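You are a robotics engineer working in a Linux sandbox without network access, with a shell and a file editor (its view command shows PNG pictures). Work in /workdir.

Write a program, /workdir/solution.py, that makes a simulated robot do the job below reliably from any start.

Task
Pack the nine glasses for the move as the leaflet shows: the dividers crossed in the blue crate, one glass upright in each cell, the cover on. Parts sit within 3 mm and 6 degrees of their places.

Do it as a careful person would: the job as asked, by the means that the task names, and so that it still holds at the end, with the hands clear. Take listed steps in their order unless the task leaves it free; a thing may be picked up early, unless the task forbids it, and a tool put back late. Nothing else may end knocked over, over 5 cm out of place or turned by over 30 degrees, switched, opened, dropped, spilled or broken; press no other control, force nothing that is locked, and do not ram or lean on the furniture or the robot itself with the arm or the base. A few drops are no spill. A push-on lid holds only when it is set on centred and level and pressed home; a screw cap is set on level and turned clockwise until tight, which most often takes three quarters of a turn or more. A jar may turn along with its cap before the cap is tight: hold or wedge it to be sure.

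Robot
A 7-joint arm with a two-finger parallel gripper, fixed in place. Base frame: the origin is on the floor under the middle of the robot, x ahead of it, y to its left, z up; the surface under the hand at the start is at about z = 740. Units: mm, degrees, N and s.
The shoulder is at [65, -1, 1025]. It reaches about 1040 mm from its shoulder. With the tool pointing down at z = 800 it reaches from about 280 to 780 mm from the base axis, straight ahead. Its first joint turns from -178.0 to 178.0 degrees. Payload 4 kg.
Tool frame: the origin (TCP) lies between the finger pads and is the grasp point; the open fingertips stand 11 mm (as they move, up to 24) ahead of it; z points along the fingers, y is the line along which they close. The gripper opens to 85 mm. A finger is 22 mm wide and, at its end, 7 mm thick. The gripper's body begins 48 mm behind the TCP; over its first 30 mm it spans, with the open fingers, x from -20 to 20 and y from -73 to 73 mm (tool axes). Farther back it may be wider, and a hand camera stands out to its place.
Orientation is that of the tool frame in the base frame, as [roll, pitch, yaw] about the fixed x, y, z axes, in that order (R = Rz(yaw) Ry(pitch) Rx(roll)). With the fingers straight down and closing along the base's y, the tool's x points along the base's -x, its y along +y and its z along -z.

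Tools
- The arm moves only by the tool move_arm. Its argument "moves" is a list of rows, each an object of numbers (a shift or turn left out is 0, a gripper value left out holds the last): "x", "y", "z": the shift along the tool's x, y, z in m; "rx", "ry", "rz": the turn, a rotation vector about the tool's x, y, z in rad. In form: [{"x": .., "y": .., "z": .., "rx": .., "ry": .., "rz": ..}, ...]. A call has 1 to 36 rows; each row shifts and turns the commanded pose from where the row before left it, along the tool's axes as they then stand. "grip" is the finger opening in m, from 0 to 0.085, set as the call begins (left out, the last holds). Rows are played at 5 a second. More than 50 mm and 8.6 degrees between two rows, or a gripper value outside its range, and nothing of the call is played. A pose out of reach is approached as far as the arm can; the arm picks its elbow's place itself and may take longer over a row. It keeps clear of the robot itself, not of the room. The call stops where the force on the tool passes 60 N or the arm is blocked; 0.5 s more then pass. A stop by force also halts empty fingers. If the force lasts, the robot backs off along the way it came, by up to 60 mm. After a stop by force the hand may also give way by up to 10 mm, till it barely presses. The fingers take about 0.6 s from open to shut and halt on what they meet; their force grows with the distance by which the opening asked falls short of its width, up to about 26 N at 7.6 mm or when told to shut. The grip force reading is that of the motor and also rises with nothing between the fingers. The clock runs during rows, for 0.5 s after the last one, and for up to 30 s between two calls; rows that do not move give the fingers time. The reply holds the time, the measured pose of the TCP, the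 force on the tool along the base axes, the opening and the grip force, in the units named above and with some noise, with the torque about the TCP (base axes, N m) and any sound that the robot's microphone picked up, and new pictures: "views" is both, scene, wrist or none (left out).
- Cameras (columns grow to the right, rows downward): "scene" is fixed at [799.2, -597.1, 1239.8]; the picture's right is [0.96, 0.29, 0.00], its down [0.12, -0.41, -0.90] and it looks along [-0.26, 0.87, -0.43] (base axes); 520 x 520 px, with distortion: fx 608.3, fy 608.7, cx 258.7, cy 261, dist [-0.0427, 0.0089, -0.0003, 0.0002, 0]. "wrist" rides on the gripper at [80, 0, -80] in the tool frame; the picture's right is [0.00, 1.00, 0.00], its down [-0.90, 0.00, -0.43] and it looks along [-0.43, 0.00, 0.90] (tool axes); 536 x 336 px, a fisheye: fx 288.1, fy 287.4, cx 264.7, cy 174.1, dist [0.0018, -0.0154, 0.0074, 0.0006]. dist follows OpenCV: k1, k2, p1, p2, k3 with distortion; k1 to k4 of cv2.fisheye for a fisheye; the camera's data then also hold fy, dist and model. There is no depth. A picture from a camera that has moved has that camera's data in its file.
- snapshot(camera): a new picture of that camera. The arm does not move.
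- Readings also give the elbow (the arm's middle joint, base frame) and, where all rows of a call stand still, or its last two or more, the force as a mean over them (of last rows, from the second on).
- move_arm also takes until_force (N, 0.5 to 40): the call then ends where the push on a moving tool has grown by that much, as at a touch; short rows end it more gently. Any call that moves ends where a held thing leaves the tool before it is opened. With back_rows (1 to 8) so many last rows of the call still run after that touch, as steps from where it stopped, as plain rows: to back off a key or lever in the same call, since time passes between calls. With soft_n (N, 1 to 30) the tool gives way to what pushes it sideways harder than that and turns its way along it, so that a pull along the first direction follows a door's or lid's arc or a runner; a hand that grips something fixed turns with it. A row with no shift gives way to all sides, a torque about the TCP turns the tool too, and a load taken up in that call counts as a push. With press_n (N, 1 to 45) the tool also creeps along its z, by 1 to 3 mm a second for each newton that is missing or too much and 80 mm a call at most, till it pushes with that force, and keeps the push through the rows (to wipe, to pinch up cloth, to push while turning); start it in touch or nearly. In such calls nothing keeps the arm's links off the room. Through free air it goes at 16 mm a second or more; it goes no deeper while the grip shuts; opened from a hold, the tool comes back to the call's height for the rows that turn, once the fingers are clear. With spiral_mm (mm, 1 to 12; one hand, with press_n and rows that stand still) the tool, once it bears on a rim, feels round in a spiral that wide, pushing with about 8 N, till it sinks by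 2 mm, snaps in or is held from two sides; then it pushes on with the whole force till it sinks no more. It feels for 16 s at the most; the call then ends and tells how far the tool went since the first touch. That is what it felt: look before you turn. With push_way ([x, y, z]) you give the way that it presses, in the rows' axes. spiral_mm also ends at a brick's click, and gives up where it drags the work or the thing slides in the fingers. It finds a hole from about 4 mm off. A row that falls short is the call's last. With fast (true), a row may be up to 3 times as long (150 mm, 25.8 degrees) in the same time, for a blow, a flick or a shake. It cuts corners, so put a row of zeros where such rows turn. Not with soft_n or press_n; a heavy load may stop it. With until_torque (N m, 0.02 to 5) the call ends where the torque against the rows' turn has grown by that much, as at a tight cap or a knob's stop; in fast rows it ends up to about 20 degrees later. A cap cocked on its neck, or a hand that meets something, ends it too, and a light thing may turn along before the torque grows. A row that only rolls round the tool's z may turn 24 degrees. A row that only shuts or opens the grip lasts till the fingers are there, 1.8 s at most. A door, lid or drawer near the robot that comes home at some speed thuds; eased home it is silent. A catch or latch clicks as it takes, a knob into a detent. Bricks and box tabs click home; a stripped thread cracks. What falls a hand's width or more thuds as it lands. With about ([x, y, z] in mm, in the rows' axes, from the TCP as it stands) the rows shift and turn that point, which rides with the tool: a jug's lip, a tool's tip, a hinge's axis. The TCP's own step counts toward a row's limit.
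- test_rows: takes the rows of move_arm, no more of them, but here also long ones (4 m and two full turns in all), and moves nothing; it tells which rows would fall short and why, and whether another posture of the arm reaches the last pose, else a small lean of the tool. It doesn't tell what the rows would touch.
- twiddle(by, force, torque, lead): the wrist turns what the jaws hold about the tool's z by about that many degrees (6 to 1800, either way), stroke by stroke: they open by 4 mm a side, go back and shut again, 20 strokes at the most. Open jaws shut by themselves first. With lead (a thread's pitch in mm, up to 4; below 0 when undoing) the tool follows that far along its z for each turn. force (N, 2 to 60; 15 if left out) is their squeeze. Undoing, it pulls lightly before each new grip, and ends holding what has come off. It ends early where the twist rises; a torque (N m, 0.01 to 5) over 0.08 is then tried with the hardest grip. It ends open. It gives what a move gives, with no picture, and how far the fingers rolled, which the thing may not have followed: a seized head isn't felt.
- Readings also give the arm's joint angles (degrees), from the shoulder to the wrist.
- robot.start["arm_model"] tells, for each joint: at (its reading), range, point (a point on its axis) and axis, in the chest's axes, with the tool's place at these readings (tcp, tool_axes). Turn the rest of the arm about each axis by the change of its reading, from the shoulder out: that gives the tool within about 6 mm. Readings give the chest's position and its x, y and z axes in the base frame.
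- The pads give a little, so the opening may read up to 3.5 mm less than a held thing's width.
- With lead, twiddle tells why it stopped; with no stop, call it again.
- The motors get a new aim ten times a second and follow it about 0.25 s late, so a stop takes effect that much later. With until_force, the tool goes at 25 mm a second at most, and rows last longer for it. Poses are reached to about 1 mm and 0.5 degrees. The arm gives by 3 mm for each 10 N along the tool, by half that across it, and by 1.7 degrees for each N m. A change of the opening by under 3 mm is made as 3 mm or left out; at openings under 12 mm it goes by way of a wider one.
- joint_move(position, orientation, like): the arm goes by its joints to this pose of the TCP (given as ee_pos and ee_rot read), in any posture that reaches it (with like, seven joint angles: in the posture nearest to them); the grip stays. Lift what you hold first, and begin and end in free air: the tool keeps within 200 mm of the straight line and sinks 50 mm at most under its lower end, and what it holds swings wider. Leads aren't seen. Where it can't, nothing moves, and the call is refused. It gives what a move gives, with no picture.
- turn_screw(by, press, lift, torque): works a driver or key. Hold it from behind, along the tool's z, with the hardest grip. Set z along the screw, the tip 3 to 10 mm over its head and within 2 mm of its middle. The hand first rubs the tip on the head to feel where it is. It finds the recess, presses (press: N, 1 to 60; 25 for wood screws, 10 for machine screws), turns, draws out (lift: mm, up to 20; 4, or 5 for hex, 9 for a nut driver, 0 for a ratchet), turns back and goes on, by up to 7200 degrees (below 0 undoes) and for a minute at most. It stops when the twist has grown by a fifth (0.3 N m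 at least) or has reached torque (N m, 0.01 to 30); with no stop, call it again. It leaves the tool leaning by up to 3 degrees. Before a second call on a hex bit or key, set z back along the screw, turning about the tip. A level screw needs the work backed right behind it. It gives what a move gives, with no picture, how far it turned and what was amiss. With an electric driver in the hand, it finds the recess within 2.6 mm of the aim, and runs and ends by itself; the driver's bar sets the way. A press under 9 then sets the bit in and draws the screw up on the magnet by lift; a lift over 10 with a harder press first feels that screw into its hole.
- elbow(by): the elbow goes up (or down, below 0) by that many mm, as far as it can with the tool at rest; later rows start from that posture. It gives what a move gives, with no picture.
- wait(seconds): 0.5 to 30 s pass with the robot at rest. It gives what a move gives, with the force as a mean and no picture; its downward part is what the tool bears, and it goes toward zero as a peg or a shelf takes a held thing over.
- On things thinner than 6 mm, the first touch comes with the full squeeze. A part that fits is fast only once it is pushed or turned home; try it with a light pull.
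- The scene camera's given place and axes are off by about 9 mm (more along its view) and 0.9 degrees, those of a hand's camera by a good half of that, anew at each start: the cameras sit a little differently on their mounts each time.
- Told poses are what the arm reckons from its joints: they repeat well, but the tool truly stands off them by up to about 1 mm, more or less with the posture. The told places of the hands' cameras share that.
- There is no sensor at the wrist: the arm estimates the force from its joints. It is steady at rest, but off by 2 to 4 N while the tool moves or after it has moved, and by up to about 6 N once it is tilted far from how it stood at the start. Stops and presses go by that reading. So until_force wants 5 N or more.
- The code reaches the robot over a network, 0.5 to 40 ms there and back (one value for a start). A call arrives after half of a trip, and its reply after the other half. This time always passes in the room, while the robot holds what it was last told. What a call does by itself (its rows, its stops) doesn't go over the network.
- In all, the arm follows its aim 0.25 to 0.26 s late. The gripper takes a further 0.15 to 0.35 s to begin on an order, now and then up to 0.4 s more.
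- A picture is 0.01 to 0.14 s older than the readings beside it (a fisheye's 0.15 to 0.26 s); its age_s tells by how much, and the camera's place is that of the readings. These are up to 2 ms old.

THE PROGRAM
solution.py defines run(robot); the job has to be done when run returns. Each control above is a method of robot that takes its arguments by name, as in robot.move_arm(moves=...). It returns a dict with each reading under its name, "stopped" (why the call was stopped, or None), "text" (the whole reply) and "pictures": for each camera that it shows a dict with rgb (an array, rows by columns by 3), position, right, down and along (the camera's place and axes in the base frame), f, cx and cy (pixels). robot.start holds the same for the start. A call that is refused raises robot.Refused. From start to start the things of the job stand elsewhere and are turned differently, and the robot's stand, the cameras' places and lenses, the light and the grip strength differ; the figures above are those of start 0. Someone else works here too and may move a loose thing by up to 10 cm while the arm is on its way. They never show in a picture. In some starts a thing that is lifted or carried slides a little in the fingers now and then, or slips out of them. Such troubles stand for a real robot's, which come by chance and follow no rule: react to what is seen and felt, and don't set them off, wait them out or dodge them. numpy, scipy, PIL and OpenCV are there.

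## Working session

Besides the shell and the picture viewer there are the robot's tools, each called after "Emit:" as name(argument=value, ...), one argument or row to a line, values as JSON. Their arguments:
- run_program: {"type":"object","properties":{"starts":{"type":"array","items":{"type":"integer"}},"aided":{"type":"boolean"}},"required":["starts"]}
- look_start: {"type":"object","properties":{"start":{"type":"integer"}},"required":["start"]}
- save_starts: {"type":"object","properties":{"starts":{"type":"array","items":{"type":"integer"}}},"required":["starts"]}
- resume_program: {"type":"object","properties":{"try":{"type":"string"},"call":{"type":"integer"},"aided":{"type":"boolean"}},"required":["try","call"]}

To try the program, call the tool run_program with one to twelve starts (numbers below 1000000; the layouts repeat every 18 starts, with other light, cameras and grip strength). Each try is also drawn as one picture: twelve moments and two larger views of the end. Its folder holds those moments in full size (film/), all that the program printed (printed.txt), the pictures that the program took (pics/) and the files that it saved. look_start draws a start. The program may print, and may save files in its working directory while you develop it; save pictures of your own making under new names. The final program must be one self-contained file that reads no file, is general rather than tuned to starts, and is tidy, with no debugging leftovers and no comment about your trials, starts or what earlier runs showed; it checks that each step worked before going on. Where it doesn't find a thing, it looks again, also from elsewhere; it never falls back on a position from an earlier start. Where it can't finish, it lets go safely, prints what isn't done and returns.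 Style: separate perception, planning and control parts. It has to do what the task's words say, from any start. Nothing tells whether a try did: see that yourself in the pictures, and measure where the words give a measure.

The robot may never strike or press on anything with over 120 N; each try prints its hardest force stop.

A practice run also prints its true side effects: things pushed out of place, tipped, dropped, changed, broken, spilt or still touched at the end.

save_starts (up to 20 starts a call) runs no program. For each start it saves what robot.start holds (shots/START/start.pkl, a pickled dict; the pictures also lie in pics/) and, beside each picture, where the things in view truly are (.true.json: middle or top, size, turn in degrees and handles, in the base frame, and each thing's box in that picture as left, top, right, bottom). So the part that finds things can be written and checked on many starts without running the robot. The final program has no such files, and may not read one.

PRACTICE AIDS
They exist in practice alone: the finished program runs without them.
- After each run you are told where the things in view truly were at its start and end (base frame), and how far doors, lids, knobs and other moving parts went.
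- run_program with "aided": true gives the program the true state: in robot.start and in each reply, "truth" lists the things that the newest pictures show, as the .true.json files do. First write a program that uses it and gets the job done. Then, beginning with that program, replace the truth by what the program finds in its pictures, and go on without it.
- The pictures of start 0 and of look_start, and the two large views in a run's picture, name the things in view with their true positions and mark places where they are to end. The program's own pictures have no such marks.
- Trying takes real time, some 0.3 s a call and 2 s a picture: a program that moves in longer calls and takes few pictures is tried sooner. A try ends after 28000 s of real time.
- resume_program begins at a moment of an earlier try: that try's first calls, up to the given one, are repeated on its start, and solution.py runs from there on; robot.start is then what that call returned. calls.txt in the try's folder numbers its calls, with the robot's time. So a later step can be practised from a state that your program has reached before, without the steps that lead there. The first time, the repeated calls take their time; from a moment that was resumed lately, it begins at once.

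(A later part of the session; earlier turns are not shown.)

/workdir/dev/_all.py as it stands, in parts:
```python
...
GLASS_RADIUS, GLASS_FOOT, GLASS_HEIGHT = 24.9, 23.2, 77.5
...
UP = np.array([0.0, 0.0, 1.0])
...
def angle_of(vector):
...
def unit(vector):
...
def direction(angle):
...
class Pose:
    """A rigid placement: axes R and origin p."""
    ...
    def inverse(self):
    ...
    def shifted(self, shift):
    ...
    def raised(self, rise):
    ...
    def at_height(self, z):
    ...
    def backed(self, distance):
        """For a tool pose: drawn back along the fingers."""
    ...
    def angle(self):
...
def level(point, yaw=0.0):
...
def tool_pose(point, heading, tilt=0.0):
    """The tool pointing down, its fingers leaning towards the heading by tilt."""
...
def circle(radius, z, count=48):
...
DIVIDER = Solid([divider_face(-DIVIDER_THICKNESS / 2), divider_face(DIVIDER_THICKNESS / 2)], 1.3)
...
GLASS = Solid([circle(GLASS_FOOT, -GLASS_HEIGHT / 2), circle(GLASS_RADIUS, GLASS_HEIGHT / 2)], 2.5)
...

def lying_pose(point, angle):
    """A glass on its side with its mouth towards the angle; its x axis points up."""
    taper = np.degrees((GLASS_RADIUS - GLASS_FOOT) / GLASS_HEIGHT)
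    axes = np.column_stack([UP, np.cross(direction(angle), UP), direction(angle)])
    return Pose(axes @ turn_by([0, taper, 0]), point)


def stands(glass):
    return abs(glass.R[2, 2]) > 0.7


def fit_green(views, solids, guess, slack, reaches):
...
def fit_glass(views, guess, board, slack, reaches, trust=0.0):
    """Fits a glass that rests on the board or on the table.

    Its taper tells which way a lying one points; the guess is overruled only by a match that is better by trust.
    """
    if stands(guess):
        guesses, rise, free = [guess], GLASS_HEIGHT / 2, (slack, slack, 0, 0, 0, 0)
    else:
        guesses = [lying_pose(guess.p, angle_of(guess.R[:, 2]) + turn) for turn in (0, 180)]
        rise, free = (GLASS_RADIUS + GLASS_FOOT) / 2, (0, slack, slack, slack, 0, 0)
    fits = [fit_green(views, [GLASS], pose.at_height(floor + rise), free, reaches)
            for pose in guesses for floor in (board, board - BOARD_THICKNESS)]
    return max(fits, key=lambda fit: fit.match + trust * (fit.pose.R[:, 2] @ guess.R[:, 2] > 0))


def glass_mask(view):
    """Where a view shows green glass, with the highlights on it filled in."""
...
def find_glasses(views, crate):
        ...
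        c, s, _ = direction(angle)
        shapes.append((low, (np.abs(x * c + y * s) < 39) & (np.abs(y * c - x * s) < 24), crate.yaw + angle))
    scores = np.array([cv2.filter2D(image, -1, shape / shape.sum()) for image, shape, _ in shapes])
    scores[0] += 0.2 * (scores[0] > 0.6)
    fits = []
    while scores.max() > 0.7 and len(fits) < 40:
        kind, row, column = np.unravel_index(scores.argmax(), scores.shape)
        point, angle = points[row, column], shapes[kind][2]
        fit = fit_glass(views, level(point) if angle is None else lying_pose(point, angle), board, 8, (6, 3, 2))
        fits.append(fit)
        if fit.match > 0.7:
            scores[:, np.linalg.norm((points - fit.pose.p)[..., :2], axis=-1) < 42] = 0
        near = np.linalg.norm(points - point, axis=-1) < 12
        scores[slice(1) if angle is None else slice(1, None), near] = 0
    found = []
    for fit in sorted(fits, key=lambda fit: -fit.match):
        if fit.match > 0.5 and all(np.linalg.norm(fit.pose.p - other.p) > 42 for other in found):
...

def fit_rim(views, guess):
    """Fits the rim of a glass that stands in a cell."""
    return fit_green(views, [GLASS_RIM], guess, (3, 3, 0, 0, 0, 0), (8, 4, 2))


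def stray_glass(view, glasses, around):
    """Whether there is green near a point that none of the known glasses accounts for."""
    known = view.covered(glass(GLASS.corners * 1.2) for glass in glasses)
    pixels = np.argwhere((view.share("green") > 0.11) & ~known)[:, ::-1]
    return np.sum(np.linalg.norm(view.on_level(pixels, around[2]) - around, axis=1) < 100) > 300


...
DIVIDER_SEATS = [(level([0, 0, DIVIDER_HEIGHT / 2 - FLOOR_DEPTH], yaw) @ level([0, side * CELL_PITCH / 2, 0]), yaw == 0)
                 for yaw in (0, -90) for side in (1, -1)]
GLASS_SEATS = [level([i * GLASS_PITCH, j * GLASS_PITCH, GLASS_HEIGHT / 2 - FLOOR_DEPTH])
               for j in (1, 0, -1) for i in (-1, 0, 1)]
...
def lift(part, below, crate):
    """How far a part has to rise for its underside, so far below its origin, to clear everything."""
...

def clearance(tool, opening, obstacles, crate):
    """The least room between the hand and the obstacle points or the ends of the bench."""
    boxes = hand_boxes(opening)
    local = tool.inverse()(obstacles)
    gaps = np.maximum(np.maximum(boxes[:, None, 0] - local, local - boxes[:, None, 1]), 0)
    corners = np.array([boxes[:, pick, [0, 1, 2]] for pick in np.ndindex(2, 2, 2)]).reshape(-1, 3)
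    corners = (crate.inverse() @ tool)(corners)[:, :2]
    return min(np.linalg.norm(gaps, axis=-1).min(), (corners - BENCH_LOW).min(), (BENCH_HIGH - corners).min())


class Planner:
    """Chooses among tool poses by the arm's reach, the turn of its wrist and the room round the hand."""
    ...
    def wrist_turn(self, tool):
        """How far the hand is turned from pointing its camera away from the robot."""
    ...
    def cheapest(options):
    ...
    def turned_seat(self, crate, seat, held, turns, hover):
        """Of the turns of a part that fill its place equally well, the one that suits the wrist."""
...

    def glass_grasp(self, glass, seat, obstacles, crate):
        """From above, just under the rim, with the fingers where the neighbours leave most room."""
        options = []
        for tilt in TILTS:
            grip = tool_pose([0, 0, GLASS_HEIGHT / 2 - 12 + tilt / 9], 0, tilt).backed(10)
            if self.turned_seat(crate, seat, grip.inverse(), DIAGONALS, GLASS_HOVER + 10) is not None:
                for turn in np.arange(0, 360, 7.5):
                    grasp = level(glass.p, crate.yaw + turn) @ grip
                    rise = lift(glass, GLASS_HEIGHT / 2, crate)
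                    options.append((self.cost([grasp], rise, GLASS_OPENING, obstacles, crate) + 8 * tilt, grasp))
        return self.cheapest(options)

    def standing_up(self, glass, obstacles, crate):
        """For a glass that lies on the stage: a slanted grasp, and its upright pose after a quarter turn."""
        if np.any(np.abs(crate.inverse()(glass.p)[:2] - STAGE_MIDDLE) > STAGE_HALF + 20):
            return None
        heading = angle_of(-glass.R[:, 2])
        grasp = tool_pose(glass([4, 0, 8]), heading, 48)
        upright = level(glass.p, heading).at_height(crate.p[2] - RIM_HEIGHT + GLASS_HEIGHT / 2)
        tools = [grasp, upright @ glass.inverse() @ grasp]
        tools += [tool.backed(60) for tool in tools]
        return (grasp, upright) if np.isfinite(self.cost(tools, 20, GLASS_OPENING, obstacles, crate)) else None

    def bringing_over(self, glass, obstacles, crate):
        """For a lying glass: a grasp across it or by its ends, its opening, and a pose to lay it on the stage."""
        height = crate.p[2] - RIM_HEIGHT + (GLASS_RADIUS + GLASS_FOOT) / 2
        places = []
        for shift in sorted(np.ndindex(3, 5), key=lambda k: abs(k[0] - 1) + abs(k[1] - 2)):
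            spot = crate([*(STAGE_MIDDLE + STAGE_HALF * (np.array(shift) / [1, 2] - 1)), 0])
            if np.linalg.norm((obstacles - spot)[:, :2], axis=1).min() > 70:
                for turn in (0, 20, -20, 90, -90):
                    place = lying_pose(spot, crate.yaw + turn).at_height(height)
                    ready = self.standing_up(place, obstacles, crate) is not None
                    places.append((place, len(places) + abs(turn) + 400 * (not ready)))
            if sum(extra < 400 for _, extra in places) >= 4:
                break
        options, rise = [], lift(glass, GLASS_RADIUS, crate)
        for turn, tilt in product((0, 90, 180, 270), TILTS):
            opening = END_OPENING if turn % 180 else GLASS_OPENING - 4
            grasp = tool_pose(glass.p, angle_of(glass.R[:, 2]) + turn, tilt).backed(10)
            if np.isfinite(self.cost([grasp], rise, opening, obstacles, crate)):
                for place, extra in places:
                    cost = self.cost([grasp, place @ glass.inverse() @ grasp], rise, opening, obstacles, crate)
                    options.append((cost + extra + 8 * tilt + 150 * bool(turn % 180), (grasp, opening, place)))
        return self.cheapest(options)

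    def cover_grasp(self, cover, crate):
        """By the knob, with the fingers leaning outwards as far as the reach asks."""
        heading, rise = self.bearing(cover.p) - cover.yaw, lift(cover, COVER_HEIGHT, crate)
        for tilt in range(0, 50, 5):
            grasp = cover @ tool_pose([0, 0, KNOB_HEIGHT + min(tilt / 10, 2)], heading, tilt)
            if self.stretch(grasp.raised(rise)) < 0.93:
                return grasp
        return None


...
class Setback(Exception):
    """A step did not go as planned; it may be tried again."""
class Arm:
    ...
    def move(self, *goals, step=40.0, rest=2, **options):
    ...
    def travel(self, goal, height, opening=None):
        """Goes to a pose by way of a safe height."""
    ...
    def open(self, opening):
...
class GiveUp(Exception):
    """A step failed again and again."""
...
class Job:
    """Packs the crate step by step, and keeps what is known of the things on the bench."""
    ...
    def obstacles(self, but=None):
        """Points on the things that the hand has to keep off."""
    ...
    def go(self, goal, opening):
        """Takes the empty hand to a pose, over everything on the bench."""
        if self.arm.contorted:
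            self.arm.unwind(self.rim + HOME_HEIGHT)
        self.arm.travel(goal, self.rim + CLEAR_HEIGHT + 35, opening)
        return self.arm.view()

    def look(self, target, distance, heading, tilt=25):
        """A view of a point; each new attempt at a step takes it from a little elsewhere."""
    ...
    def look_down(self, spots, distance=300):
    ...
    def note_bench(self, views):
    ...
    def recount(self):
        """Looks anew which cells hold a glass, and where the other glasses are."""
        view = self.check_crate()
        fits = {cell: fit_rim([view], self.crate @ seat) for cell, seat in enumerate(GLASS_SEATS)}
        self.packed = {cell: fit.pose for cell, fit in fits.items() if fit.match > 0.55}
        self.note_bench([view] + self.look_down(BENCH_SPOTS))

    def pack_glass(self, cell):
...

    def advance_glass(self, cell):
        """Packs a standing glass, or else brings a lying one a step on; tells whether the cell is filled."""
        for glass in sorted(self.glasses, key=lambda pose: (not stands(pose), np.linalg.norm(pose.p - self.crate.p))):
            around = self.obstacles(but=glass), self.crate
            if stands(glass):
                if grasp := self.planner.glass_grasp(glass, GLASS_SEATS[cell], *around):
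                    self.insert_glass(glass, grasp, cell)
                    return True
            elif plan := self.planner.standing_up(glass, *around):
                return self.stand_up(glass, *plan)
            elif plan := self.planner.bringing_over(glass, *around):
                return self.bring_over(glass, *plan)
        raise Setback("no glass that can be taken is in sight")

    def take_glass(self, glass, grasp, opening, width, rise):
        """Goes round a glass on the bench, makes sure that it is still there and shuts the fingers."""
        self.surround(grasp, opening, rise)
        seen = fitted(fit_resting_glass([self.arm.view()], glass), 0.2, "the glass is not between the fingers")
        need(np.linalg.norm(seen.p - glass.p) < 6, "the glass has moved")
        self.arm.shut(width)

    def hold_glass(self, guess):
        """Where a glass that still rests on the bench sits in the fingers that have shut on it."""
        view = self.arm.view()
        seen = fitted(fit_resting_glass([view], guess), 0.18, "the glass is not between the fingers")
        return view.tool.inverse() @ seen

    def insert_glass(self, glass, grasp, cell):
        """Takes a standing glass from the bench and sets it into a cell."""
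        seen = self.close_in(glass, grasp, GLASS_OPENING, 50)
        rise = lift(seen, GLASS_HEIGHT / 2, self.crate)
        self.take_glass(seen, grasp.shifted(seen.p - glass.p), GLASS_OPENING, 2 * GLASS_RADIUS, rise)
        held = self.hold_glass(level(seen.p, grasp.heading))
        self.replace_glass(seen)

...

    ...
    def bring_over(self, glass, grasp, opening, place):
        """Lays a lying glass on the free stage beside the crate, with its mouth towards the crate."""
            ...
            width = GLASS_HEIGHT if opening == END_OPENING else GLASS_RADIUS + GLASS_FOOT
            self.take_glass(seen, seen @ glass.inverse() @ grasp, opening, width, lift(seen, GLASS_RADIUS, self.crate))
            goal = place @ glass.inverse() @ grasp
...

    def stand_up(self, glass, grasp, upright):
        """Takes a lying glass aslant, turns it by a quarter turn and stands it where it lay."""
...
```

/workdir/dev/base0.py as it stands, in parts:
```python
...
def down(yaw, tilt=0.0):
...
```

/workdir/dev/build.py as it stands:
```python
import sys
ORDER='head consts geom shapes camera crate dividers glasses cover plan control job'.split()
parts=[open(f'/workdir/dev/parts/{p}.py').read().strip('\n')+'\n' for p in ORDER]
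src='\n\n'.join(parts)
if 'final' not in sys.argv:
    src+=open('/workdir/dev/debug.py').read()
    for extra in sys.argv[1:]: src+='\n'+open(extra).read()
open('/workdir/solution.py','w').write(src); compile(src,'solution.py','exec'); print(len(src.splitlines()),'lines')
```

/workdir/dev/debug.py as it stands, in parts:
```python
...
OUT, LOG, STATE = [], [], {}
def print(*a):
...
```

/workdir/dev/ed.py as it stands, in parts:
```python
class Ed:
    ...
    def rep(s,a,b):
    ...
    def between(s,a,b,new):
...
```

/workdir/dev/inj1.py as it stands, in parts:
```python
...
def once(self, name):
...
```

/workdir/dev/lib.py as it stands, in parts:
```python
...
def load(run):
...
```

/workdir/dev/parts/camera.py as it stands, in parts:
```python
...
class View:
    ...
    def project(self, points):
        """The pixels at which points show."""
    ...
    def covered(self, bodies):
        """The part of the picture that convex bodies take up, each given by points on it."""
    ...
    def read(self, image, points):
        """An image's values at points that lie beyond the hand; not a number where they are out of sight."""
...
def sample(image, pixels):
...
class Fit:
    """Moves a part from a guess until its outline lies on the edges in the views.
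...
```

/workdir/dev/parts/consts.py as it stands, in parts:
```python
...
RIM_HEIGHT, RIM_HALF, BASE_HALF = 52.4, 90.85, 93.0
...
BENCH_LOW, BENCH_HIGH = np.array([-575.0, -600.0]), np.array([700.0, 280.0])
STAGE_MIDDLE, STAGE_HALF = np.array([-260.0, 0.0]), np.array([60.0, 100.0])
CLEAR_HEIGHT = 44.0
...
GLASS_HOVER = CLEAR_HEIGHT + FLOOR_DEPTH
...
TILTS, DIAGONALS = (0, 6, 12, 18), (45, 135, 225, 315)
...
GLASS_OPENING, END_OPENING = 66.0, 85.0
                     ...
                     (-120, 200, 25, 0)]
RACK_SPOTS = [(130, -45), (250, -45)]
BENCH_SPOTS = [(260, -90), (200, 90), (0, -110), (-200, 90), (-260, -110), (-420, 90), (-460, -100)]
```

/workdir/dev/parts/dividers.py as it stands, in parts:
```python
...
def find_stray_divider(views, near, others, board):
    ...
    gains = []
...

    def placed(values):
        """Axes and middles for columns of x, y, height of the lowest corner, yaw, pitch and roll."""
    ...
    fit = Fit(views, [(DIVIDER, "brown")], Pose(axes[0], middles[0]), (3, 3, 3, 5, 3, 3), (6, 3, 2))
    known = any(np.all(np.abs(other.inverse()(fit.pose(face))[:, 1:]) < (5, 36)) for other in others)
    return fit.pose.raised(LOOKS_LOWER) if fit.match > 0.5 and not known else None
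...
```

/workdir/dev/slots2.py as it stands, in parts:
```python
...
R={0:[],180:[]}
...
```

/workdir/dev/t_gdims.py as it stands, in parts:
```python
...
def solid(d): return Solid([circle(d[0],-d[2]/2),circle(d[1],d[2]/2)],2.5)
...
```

View /workdir/v/m.png

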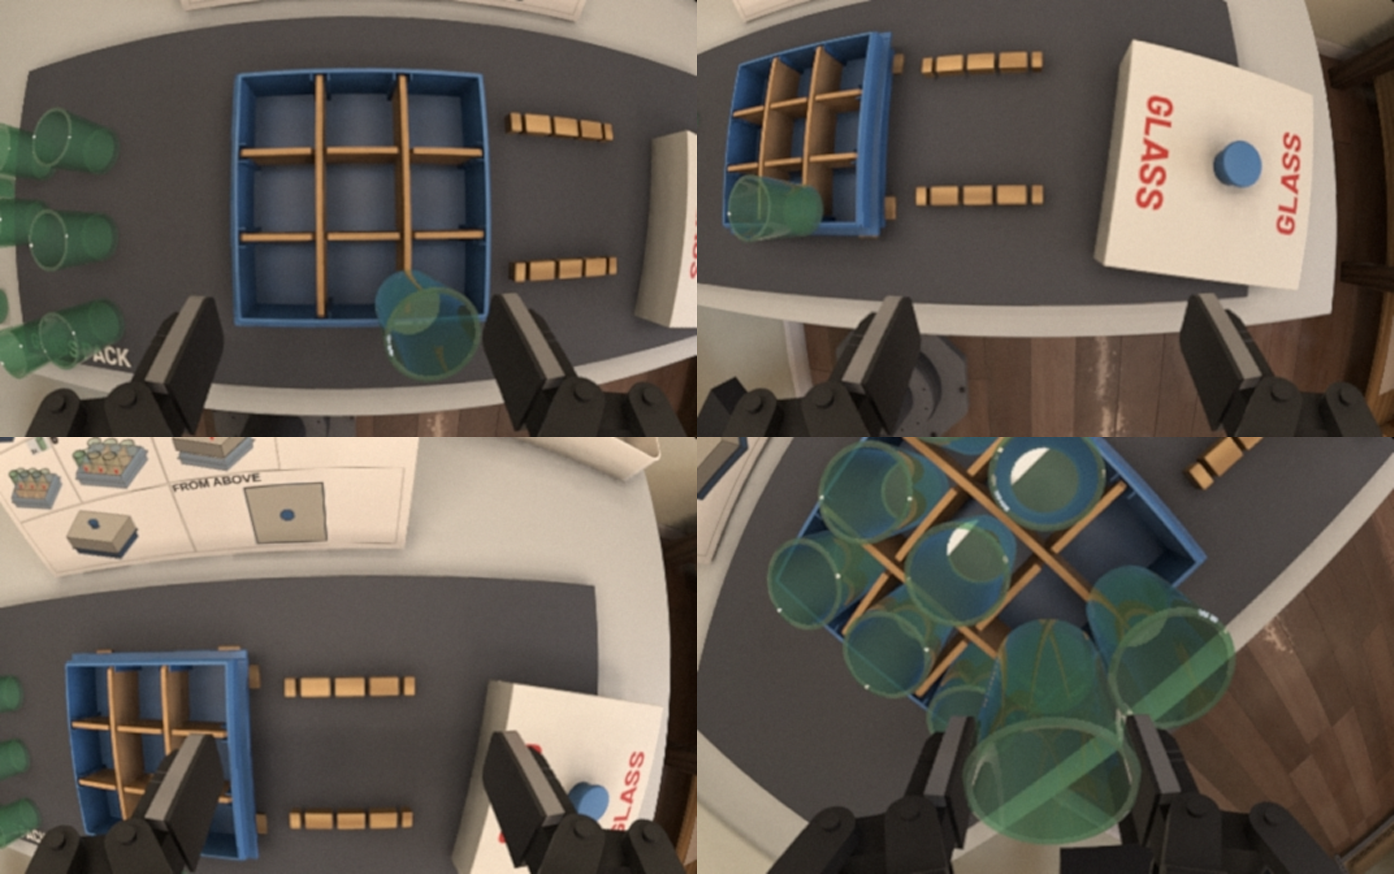

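```bash
cd /workdir; for r in 008 009 010 012 016 022 025 026 027; do for f in runs/${r}_*/out.txt; do grep -B6 "slipped out" $f | grep "surround p=\|left the tool\|slipped" | sed -E 's/.*(t=[0-9.]+) ([a-z_\/]*\/)?([a-z_]+\/[a-z_]+) (p=\[[^]]*\]).*(op=[0-9.]+) stop=(.{0,18}).*/\1 \3 \4 \5 \6/' | tr '\n' '|' | sed "s#^#${f:5:12} #; s/fingers|/fingers\n   /g"; done; done | grep slipped | cut -c1-250; cat dev/inj4.py dev/inj6.py
```

```text
008_start12/ t=186.8 set_divider/carry p=[698.4, 33.7, 887.8] op=0.0 stopped in row 5: |divider 3: the part slipped out of the fingers
   008_start2/o t=615.9 stand_up/carry p=[332.9, 382.7, 825.2] op=31.1 stopped in row 2: |glass 7: the part slipped out of the fingers
   009_start6/o t=241.9 insert_glass/carry p=[429.7, 430.6, 925.0] op=35.0 stopped in row 5: |glass 2: the part slipped out of the fingers
   010_start16/ t=329.2 insert_glass/carry p=[333.0, 456.5, 923.7] op=27.5 stopped in row 5: |glass 5: the part slipped out of the fingers
   t=453.9 insert_glass/carry p=[227.4, 480.8, 924.0] op=34.9 stopped in row 5: |glass 7: the part slipped out of the fingers
   010_start20/ t=108.3 set_divider/surround p=[641.1, 90.9, 794.3] op=18.4 None |t=111.8 set_divider/carry p=[641.3, 90.4, 887.9] op=0.0 stopped in row 5: |divider 2: the part slipped out of the fingers
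   012_start45/ t=75.0 set_divider/surround p=[655.7, 77.4, 794.3] op=18.1 None |t=78.5 drop_carry/carry p=[655.6, 76.8, 891.2] op=0.0 stopped in row 5: |divider 1: the part slipped out of the fingers
   016_start41/ t=104.8 grip_divider/surround p=[533.1, 196.2, 792.6] op=17.6 None |t=109.4 drop_carry/carry p=[533.1, 196.3, 881.0] op=0.0 stopped in row 5: |divider 2: the part slipped out of the fingers
   t=220.2 surround_flat/surround p=[521.8, 192.0, 786.9] op=58.3 None |t=224.1 drop_carry/carry p=[521.9, 191.5, 862.9] op=17.6 stopped in row 5: |divider 3: the part slipped out of the fingers
   022_start58/ t=420.9 take_glass/surround p=[178.7, 374.5, 827.9] op=66.0 None |t=424.8 insert_glass/carry p=[178.2, 375.1, 913.1] op=38.8 stopped in row 5: |glass 6: the part slipped out of the fingers
   026_start84/ t=78.5 grip_divider/surround p=[655.2, 78.4, 795.8] op=17.7 None |t=83.0 set_divider/carry p=[655.3, 77.3, 886.7] op=0.0 stopped in row 5: |divider 1: the part slipped out of the fingers
   027_start65/ t=228.7 insert_glass/carry p=[560.7, 278.8, 924.0] op=38.0 stopped in row 6: |glass 1: the part slipped out of the fingers
   027_start69/ t=187.7 grip_divider/surround p=[649.6, 81.9, 792.8] op=18.0 None |t=192.1 set_divider/carry p=[650.2, 82.3, 884.7] op=0.0 stopped in row 5: |divider 4: the part slipped out of the fingers
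   027_start72/ t=81.8 grip_divider/surround p=[618.7, 183.2, 794.5] op=17.7 None |t=86.4 set_divider/carry p=[618.0, 183.8, 891.5] op=0.0 stopped in row 5: |divider 1: the part slipped out of the fingers
   t=431.9 take_glass/surround p=[298.5, 427.0, 827.7] op=66.0 None |t=435.8 insert_glass/carry p=[299.0, 427.0, 911.4] op=26.4 stopped in row 5: |glass 5: the part slipped out of the fingers
   t=476.4 take_glass/surround p=[303.7, 426.6, 827.2] op=66.3 None |t=482.4 insert_glass/carry p=[448.3, 321.6, 924.1] op=30.7 stopped in row 7: |glass 5: the part slipped out of the fingers
_carry = Job.carry
def div_truth(job): return [(job.crate.inverse()(t['centre']).round().tolist(), t['yaw'], t['tilt']) for t in STATE['truth'] if 'divider' in t['name']]
def drop_carry(self, goal):
    arm = self.arm; rng = STATE.setdefault('rng', np.random.default_rng(int(abs(arm.mount[0]) * 1e6)))
    k = STATE.setdefault('k', rng.integers(1, 5))
    if self.steps[0][0] == f'divider {k}' and 'dropped' not in STATE:
        STATE['dropped'] = 1
        side = rng.choice([-1, 1]); u = self.crate.R[:, 0]
        up = arm.pose.raised(self.origin[2]); arm.move(up, step=25.0); f = rng.uniform(0.15, 1); g = goal.at_height(up.p[2])
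        arm.move(tool_pose(up.p + f * (g.p - up.p), up.heading + f * (self.planner.wrist_turn(g) - self.planner.wrist_turn(up) + self.planner.bearing(g.p) - self.planner.bearing(up.p)))); side = round(f, 2)
        arm.open(12); arm.move(arm.pose.backed(50))
        print('DROP', k, side)
        raise Setback('injected drop')
    _carry(self, goal)
Job.carry = drop_carry
_rec = Job.search_divider
def spy_rec(self):
    _rec(self); ci = self.crate.inverse()
    print('  found', [(ci(d.p).round().tolist(), round(np.degrees(np.arcsin(abs(d.R[2, 1])))), s) for d, s in self.dividers][-1:], 'truth', [t for t in div_truth(self) if t[0][2] not in range(-28, -20)])
    STATE['ns'] = STATE.get('ns', 0) + 1
    if STATE['ns'] > 12: raise GiveUp()
Job.search_divider = spy_rec
_pack = Job.pack_glass
def stop_pack(self, cell):
    self.check_crate(); print('dividers', div_truth(self)); self.steps = self.steps[:1]; raise GiveUp()
Job.pack_glass = stop_pack
FIX = {20: (1, 0.18), 23: (3, 0.41)}
_carry = Job.carry
def div_truth(job): return [(job.crate.inverse()(t['centre']).round().tolist(), t['yaw'], t['tilt']) for t in STATE['truth'] if 'divider' in t['name']]
def drop_carry(self, goal):
    arm = self.arm; rng = STATE.setdefault('rng', np.random.default_rng(int(abs(arm.mount[0]) * 1e6)))
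    k = STATE.setdefault('k', FIX.get(int(self.crate.p[0] // 20), (rng.integers(1, 5),))[0])
    if self.steps[0][0] == f'divider {k}' and 'dropped' not in STATE:
        STATE['dropped'] = 1
        side = rng.choice([-1, 1]); u = self.crate.R[:, 0]
        up = arm.pose.raised(self.origin[2]); arm.move(up, step=25.0); f = FIX.get(int(self.crate.p[0] // 20), (0, rng.uniform(0.15, 1)))[1]; g = goal.at_height(up.p[2])
        arm.move(tool_pose(up.p + f * (g.p - up.p), up.heading + f * (self.planner.wrist_turn(g) - self.planner.wrist_turn(up) + self.planner.bearing(g.p) - self.planner.bearing(up.p)))); side = round(f, 2)
        arm.open(12); arm.move(arm.pose.backed(50))
        print('DROP', k, side)
        raise Setback('injected drop')
    _carry(self, goal)
Job.carry = drop_carry
_rec = Job.search_divider
def spy_rec(self):
    _rec(self); ci = self.crate.inverse()
    print('  found', [(ci(d.p).round().tolist(), round(np.degrees(np.arcsin(abs(d.R[2, 1])))), s) for d, s in self.dividers][-1:], 'truth', [t for t in div_truth(self) if t[0][2] not in range(-28, -20)])
    STATE['ns'] = STATE.get('ns', 0) + 1
    if STATE['ns'] > 12: raise GiveUp()
Job.search_divider = spy_rec
_pack = Job.pack_glass
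def stop_pack(self, cell):
    self.check_crate(); print('dividers', div_truth(self)); self.steps = self.steps[:1]; raise GiveUp()
Job.pack_glass = stop_pack
```

```bash
cd /workdir/dev; cp -r parts parts_027; python - <<'E'
from ed import Ed
e=Ed('glasses')
e.rep('''def stands(glass):
    return abs(glass.R[2, 2]) > 0.7
''','''def glass_pose(point, axis, side=UP):
    """A glass with its mouth along the axis, and its x axis as near to the side as can be."""
    y = unit(np.cross(axis, side))
    return Pose(np.column_stack([np.cross(y, axis), y, axis]), point)


def stands(glass):
    return glass.R[2, 2] > 0.7


def perched(glass, board):
    """Whether a glass rests on other things, rather than standing or lying on the bench."""
    return glass(GLASS.corners)[:, 2].min() > board + 3 or 0.1 < abs(glass.R[2, 2]) < 0.995
''')
e.rep('''    """Fits a glass that rests on the board or on the table.

    Its taper tells which way a lying one points; the guess is overruled only by a match that is better by trust.
    """
    if stands(guess):''','''    """Fits a glass that is perched, or else rests on the board or on the table.

    Its taper tells which way a lying one points; the guess is overruled only by a match that is better by trust.
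    """
    if perched(guess, board):
        return fit_green(views, [GLASS], guess, (1, 1, 1, 1, 1, 0), reaches[1:])
    if stands(guess):''')
e.rep("fit = fit_glass(views, level(point) if angle is None else lying_pose(point, angle), board, 8, (6, 3, 2))",
      "fit = fit_glass(views, level(point) if angle is None else lying_pose(point, angle), board, 8, (6, 3, 2))")
e.rep('''def fit_rim(views, guess):''','''def find_perched_glass(views, near, others, board):
    """A glass in any attitude near a point: the one that best accounts for the green that the others leave."""
    body = np.concatenate([circle(GLASS_FOOT - 2, z, 8) for z in np.linspace(-36, 36, 4)])
    bodies = [other(GLASS.corners * 1.04) for other in others]
    gains = [ndimage.gaussian_filter(glass_mask(view) * np.where(view.covered(bodies), 2.2, 3.0) - 2, 1.0)
             for view in views]

    def cost(axes, middles):
        points = body @ axes.transpose(0, 2, 1) + middles[:, None]
        gain = np.mean([sample(image, view.project(points)) for view, image in zip(views, gains)], axis=0)
        for other in others:
            x, y, z = other.inverse()(points).transpose(2, 0, 1)
            gain -= (np.hypot(x, y) < GLASS_RADIUS) & (z < GLASS_HEIGHT / 2 - 4)
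        return -gain.mean(axis=1)

    best = search_pose(GLASS, cost, near, 130, (board - 12, board + 86), [(-180, 180), (0, 90), (0, 0)])
    fit = max((fit_green(views, [GLASS], glass_pose(best.p, way * best.R[:, 2], best.R[:, 0]), (4, 4, 4, 6, 6, 0),
                         (8, 4, 2, 2)) for way in (1, -1)), key=lambda fit: fit.match)
    return glass_pose(fit.pose.p, fit.pose.R[:, 2]) if fit.match > 0.45 else None


def fit_rim(views, guess):''')
e.rep("def stray_glass(view, glasses, around):","def unknown_glass(view, glasses, around):")
e=Ed('camera')
s=open('parts/camera.py').read().rstrip('\n')+'''


def search_pose(solid, cost, near, radius, heights, angles):
    """The pose of a solid near a point that costs least; cost takes many axes and middles at once.

    heights bounds the solid's lowest corner, and angles its yaw, pitch and roll.
    """
    def placed(values):
        axes = Rotation.from_euler("ZYX", values[3:].T, degrees=True).as_matrix()
        return axes, values[:3].T - (axes[:, 2] @ solid.corners.T).min(axis=1, keepdims=True) * UP

    bounds = [(x - radius, x + radius) for x in near[:2]] + [heights, *angles]
    best = differential_evolution(lambda values: cost(*placed(values)), bounds, strategy="rand1bin", maxiter=250,
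                                  popsize=100, tol=0, polish=False, mutation=(0.3, 0.7), recombination=0.9,
                                  updating="deferred", vectorized=True)
    axes, middles = placed(best.x[:, None])
    return Pose(axes[0], middles[0])
'''
open('parts/camera.py','w').write(s)
e=Ed('dividers')
e.between("    def placed(values):","    known = any(",'''    def cost(axes, middles):
        points = face @ axes.transpose(0, 2, 1) + middles[:, None]
        facing = [0.5 + np.abs(np.sum(axes[..., 1] * unit(middles - view.camera.p), axis=1)) for view in views]
        gain = [sample(image, view.project(points)).mean(axis=1) for view, image in zip(views, gains)]
        return -np.mean(np.multiply(facing, gain), axis=0)

    best = search_pose(DIVIDER, cost, near, 100, (board - 12, board + 58), [(-90, 90), (-25, 25), (-100, 100)])
    fit = Fit(views, [(DIVIDER, "brown")], best, (3, 3, 3, 5, 3, 3), (6, 3, 2))
''')
E
sed -n '/^def find_stray_divider/,/^def slots_up/p' parts/dividers.py
```

```text
def find_stray_divider(views, near, others, board):
    """A divider in any attitude near a point: the one that best accounts for the brown that the others leave."""
    face = np.array(list(product(np.linspace(-84, 84, 9), [0], np.linspace(-23, 23, 4))))
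    bodies = [other(DIVIDER.points * [1.02, 1.6, 1.04]) for other in others]
    gains = []
    for view in views:
        brown = np.clip(view.share("brown") / 0.2 - 0.75, 0, 1) * (view.share("green") > -0.2)
        gains.append(ndimage.gaussian_filter(brown * np.where(view.covered(bodies), 2.4, 3.0) - 2, 1.0))

    def cost(axes, middles):
        points = face @ axes.transpose(0, 2, 1) + middles[:, None]
        facing = [0.5 + np.abs(np.sum(axes[..., 1] * unit(middles - view.camera.p), axis=1)) for view in views]
        gain = [sample(image, view.project(points)).mean(axis=1) for view, image in zip(views, gains)]
        return -np.mean(np.multiply(facing, gain), axis=0)

    best = search_pose(DIVIDER, cost, near, 100, (board - 12, board + 58), [(-90, 90), (-25, 25), (-100, 100)])
    fit = Fit(views, [(DIVIDER, "brown")], best, (3, 3, 3, 5, 3, 3), (6, 3, 2))
    known = any(np.all(np.abs(other.inverse()(fit.pose(face))[:, 1:]) < (5, 36)) for other in others)
    return fit.pose.raised(LOOKS_LOWER) if fit.match > 0.5 and not known else None


def slots_up(views, divider, dimmed=0.62):
```

```bash
cd /workdir/dev; python - <<'E'
from ed import Ed
e=Ed('glasses')
e.between("def lying_pose(point, angle):","def stands(glass):",'''def glass_pose(point, axis, side=UP):
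    """A glass with its mouth along the axis, and its x axis as near to the side as can be."""
    y = unit(np.cross(axis, side))
    return Pose(np.column_stack([np.cross(y, axis), y, axis]), point)


def lying_pose(point, angle):
    """A glass on its side with its mouth towards the angle."""
    return glass_pose(point, unit(direction(angle) + (GLASS_RADIUS - GLASS_FOOT) / GLASS_HEIGHT * UP))


def heights(glass):
    """The heights of a glass's lowest and highest points."""
    z = glass(GLASS.corners)[:, 2]
    return z.min(), z.max()


''')
e.rep("glass(GLASS.corners)[:, 2].min() > board + 3","heights(glass)[0] > board + 3")
e=Ed('camera')
e.rep("def search_pose(solid, cost, near, radius, heights, angles):","def search_pose(solid, cost, near, radius, lowest, angles):")
e.rep("heights bounds the solid's lowest corner, and angles its yaw, pitch and roll.","lowest bounds the height of the solid's lowest corner, and angles its yaw, pitch and roll.")
e.rep("[heights, *angles]","[lowest, *angles]")
e=Ed('plan')
e.rep('''def clearance(''','''def glass_lift(glass, crate):
    return lift(glass, glass.p[2] - heights(glass)[0], crate)


def clearance(''')
e.between("    def glass_grasp(","    def standing_up(",'''    def glass_grasp(self, glass, seat, obstacles, crate):
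        """By the mouth, just under the rim, with the fingers where the neighbours leave most room."""
        frame, rise = glass_pose(glass.p, glass.R[:, 2], crate.R[:, 0]), glass_lift(glass, crate)
        options = []
        for tilt in TILTS:
            grip = tool_pose([0, 0, GLASS_HEIGHT / 2 - 12 + tilt / 9], 0, tilt).backed(10)
            if self.turned_seat(crate, seat, grip.inverse(), DIAGONALS, GLASS_HOVER + 10) is not None:
                for turn in np.arange(0, 360, 7.5):
                    grasp = frame @ level(np.zeros(3), turn) @ grip
                    cost = self.cost([grasp], rise, GLASS_OPENING, obstacles, crate)
                    options.append((cost + 5 * tilt + 3 * np.linalg.norm(grasp.lean), grasp))
        return self.cheapest(options)

''')
e.between("    def bringing_over(","    def cover_grasp(",'''    def stage_places(self, obstacles, crate):
        """Free places to lay a glass down, with how ill each suits: best is one where it can then be stood up."""
        height = crate.p[2] - RIM_HEIGHT + (GLASS_RADIUS + GLASS_FOOT) / 2
        places = []
        for shift, turn in product(product((0, 60, -60, 90), (0, -50, 50, -100, 100)), (0, 20, -20, 90, -90)):
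            place = lying_pose(crate([*(STAGE_MIDDLE + shift), 0]), crate.yaw + turn).at_height(height)
            beside = np.abs(place.inverse()(obstacles)[:, 1:]) - (GLASS_RADIUS, GLASS_HEIGHT / 2)
            room = np.linalg.norm(np.maximum(beside, 0), axis=1).min()
            if room > 10:
                ready = self.standing_up(place, obstacles, crate) is not None
                places.append((place, np.abs(shift).sum() / 10 + abs(turn) + 5 * max(35 - room, 0) + 400 * (not ready)))
        return sorted(places, key=lambda item: item[1])

    def bringing_over(self, glass, obstacles, crate):
        """For a lying or leaning glass: a grasp across it or by its ends, its opening, and a place to lay it down."""
        frame, rise = glass @ lying_pose(np.zeros(3), 0).inverse(), glass_lift(glass, crate)
        across = [(shift, turn, tilt, GLASS_OPENING - 4)
                  for shift, turn, tilt in product((0, -20, 20), (0, 180), TILTS + (30, 42))]
        by_ends = [(0, turn, tilt, END_OPENING) for turn, tilt in product((90, 270), TILTS)]
        places, options = self.stage_places(obstacles, crate), []
        for shift, turn, tilt, opening in across + by_ends:
            grasp = frame @ tool_pose([shift, 0, 0], turn, tilt).backed(10)
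            taking, lean = self.cost([grasp], rise, opening, obstacles, crate), np.linalg.norm(grasp.lean)
            if np.isfinite(taking) and lean < 45:
                awkward = 5 * tilt + 3 * lean + 5 * abs(shift) + 150 * (opening == END_OPENING)
                for place, extra in places[:30]:
                    laying = self.cost([place @ glass.inverse() @ grasp], 70, opening, obstacles, crate)
                    options.append((max(taking, laying) + awkward + extra, (grasp, opening, place)))
        return self.cheapest(options)

''')
e=Ed('job')
e.rep('''        self.arm.travel(goal, self.rim + CLEAR_HEIGHT + 35, opening)
''','''        top = max([self.rim + CLEAR_HEIGHT] + [heights(glass)[1] for glass in self.glasses])
        self.arm.travel(goal, top + 35, opening)
''')
e.rep("stray_glass(view","unknown_glass(view")
e.rep('''        self.packed = {cell: fit.pose for cell, fit in fits.items() if fit.match > 0.55}
        self.note_bench([view] + self.look_down(BENCH_SPOTS))
''','''        self.packed = {cell: fit.pose for cell, fit in fits.items() if fit.match > 0.55 - 0.25 * (cell in self.packed)}
        self.note_bench([view] + self.look_down(BENCH_SPOTS))
        for x in (0, -200, 200, -400):
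            if len(self.all_glasses) < len(GLASS_SEATS):
                self.search_glass(self.crate([x, 0, 30]))

    def search_glass(self, spot):
        """Looks from all sides for a glass that is perched on other things."""
        bearing = self.planner.bearing(spot)
        views = [self.look(spot, 240, bearing + turn, tilt) for turn, tilt in ALL_ROUND_VIEWS]
        if glass := find_perched_glass(views, spot, self.all_glasses, self.board):
            self.glasses.append(glass)
''')
e.between("    def advance_glass(self, cell):","    def take_glass(",'''    def advance_glass(self, cell):
        """Packs a standing glass, or else brings a lying one a step on; tells whether the cell is filled.

        A perched glass is in the way of the others, and comes first.
        """
        glasses = [glass for glass in self.glasses if perched(glass, self.board)] or self.glasses
        for glass in sorted(glasses, key=lambda pose: (not stands(pose), np.linalg.norm(pose.p - self.crate.p))):
            around = self.obstacles(but=glass), self.crate
            if stands(glass) and (grasp := self.planner.glass_grasp(glass, GLASS_SEATS[cell], *around)):
                self.insert_glass(glass, grasp, cell)
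                return True
            if plan := self.planner.standing_up(glass, *around):
                return self.stand_up(glass, *plan)
            if plan := self.planner.bringing_over(glass, *around):
                return self.bring_over(glass, *plan)
        raise Setback("no glass that can be taken is in sight")

''')
e.rep('''        rise = lift(seen, GLASS_HEIGHT / 2, self.crate)
        self.take_glass(seen, grasp.shifted(seen.p - glass.p), GLASS_OPENING, 2 * GLASS_RADIUS, rise)
        held = self.hold_glass(level(seen.p, grasp.heading))
''','''        rise = glass_lift(seen, self.crate)
        self.take_glass(seen, grasp.shifted(seen.p - glass.p), GLASS_OPENING, 2 * GLASS_RADIUS, rise)
        held = self.hold_glass(glass_pose(seen.p, seen.R[:, 2], grasp.R[:, 0]))
''')
e.rep("opening, width, lift(seen, GLASS_RADIUS, self.crate))","opening, width, glass_lift(seen, self.crate))")
e.rep("Takes a standing glass from the bench and sets it into a cell.","Takes a standing glass and sets it into a cell.")
e.rep("Goes round a glass on the bench, makes sure","Goes round a glass, makes sure")
e.rep("Where a glass that still rests on the bench sits","Where a glass that has not been lifted yet sits")
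e=Ed('plan')
e.rep('''        if np.any(np.abs(crate.inverse()(glass.p)[:2] - STAGE_MIDDLE) > STAGE_HALF + 20):
            return None
''','''        on_stage = np.all(np.abs(crate.inverse()(glass.p)[:2] - STAGE_MIDDLE) < STAGE_HALF)
        if not on_stage or stands(glass) or perched(glass, crate.p[2] - RIM_HEIGHT):
            return None
''')
e.rep('''        frame, rise = glass @ lying_pose(np.zeros(3), 0).inverse(), glass_lift(glass, crate)
''','''        if abs(glass.R[2, 2]) > 0.95:
            return None
        frame, rise = glass @ lying_pose(np.zeros(3), 0).inverse(), glass_lift(glass, crate)
''')
e=Ed('consts')
e.rep("np.array([60.0, 100.0])","np.array([80.0, 120.0])")
e.rep('''RACK_SPOTS''','''RACK_SPOTS''')
s=open('parts/consts.py').read().rstrip('\n')+'''

# Slanted views of a spot (turn, tilt), from which a glass in any attitude can be made out.
ALL_ROUND_VIEWS = [(-135, 10), (-90, -12), (-35, -5), (35, -5), (90, -12), (135, 10)]
'''
open('parts/consts.py','w').write(s)
E
cat > inj9.py <<'E'
_carry = Job.carry
def loose_truth(job):
    ci = job.crate.inverse()
    return [t for t in STATE['truth'] if 'juice' in t['name'] and not (t['tilt'] < 2 and round(t['centre'][2]) in (779, 791, 796)) and not (t['tilt'] in (88, 89, 90, 91) and round(t['centre'][2]) in (764, 776))]
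def drop_carry(self, goal):
    arm = self.arm; rng = STATE.setdefault('rng', np.random.default_rng(int(abs(arm.mount[0]) * 1e6)))
    name = self.steps[0][0]
    if name.startswith('glass') and sys._getframe(1).f_code.co_name == 'insert_glass' and ('drop', name) not in STATE:
        STATE['drop', name] = 1
        if rng.uniform() < 0.55:
            up = arm.pose.raised(self.origin[2]); arm.move(up, step=25.0); g = goal.at_height(up.p[2]); d = np.linalg.norm(g.p - up.p)
            fs = [f for f in np.linspace(0, 1, 100) if np.abs(self.crate.inverse()(up.p + f * (g.p - up.p))[:2]).max() < 115 and (1 - f) * d > 10]
            f = max(rng.choice(fs) - 15 / d, 0)
            arm.move(tool_pose(up.p + f * (g.p - up.p), up.heading + f * (self.planner.wrist_turn(g) - self.planner.wrist_turn(up) + self.planner.bearing(g.p) - self.planner.bearing(up.p))))
            arm.width = None; arm.move(g, grip=0.056, step=20.0)
            print('DROP', name, self.crate.inverse()(up.p + f * (g.p - up.p))[:2].round())
            raise Setback('injected drop')
    _carry(self, goal)
Job.carry = drop_carry
_find = find_perched_glass
def find_perched_glass(views, near, others, board):
    job = STATE['job']; g = _find(views, near, others, board); ci = job.crate.inverse()
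    LOG[-1]['others'] = [(o.R, o.p) for o in others]; LOG[-1]['near'] = near
    print('  found', None if g is None else (ci(g.p).round(), round(np.degrees(np.arccos(g.R[2, 2]))), round(angle_of(g.R[:, 2]))), 'truth', [(ci(t['centre']).round(), t['tilt'], t['yaw']) for t in loose_truth(job)])
    STATE['ns'] = STATE.get('ns', 0) + (g is None)
    if STATE['ns'] > 5 or job.attempt > 4: raise GiveUp()
    return g
Job.put_cover = lambda self: None
E
python build.py inj9.py; cat > t.py <<'E'
from lib import *
import time
start=pickle.load(open('/workdir/shots/65/start.pkl','rb')); P=Planner(start)
crate=level([579.8,276.2,804.5],-45)
class J(Job):
    def __init__(s): s.crate=crate; s.cover=None; s.dividers=[]; s.seated=[crate@d for d,_ in DIVIDER_SEATS]; s.packed={}; s.glasses=[]
j=J()
for name,others in (('full',[(-251,52),(-251,-31),(-334,52),(-250,-115),(-344,-16),(-327,-139)]),('empty',[])):
  j.glasses=[level(crate([x,y,-13.6])) for x,y in others]
  for g in (lying_pose(crate([-471,-116,-40.4]),135),lying_pose(crate([-20,-30,26]),20),lying_pose(crate([10,0,26]),200),glass_pose(crate([10,0,10]),unit(np.array([1,.2,.7]))),glass_pose(crate([10,0,10]),unit(np.array([-.5,.2,1])))):
    t=time.time(); O=j.obstacles(); r=P.bringing_over(g,O,crate); t1=time.time()-t; q=P.glass_grasp(g,GLASS_SEATS[3],O,crate) if stands(g) else None
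    print(name,perched(g,752.1),round(t1,1),None if r is None else ((g.inverse()@r[0]).p,r[0].lean,r[1],crate.inverse()(r[2].p),angle_of(r[2].R[:,2])+45),None if q is None else q.lean)
E
python t.py
```

```text
1819 lines
full False 3.2 (array([10.  ,  0.  ,  0.22]), array([0., 0., 0.]), 62.0, array([-170.  ,  100.  ,  -28.35]), np.float64(-20.0)) None
full True 2.4 (array([10.  ,  0.  ,  0.22]), array([-0., -0.,  0.]), 62.0, array([-170.  ,  100.  ,  -28.35]), np.float64(19.999999999999996)) None
full True 2.4 (array([10.  ,  0.  ,  0.22]), array([ 0.,  0., -0.]), 62.0, array([-170.  ,  100.  ,  -28.35]), np.float64(-20.0)) None
full True 0.1 None None
full True 0.1 (array([ 6.84,  0.  , 26.85]), array([ 6.85, 17.12, -0.  ]), 62.0, array([-170.  ,    0.  ,  -28.35]), np.float64(0.0)) [-10.51 -26.28  -0.  ]
empty False 2.0 (array([10.  ,  0.  ,  0.22]), array([0., 0., 0.]), 62.0, array([-260.  ,    0.  ,  -28.35]), np.float64(0.0)) None
empty True 1.4 (array([10.  ,  0.  ,  0.22]), array([-0., -0.,  0.]), 62.0, array([-260.  ,    0.  ,  -28.35]), np.float64(0.0)) None
empty True 1.4 (array([10.  ,  0.  ,  0.22]), array([ 0.,  0., -0.]), 62.0, array([-260.  ,    0.  ,  -28.35]), np.float64(0.0)) None
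empty True 0.3 None None
empty True 0.3 (array([ 6.84,  0.  , 26.85]), array([ 6.85, 17.12, -0.  ]), 62.0, array([-260.  ,    0.  ,  -28.35]), np.float64(0.0)) [-10.51 -26.28  -0.  ]
```

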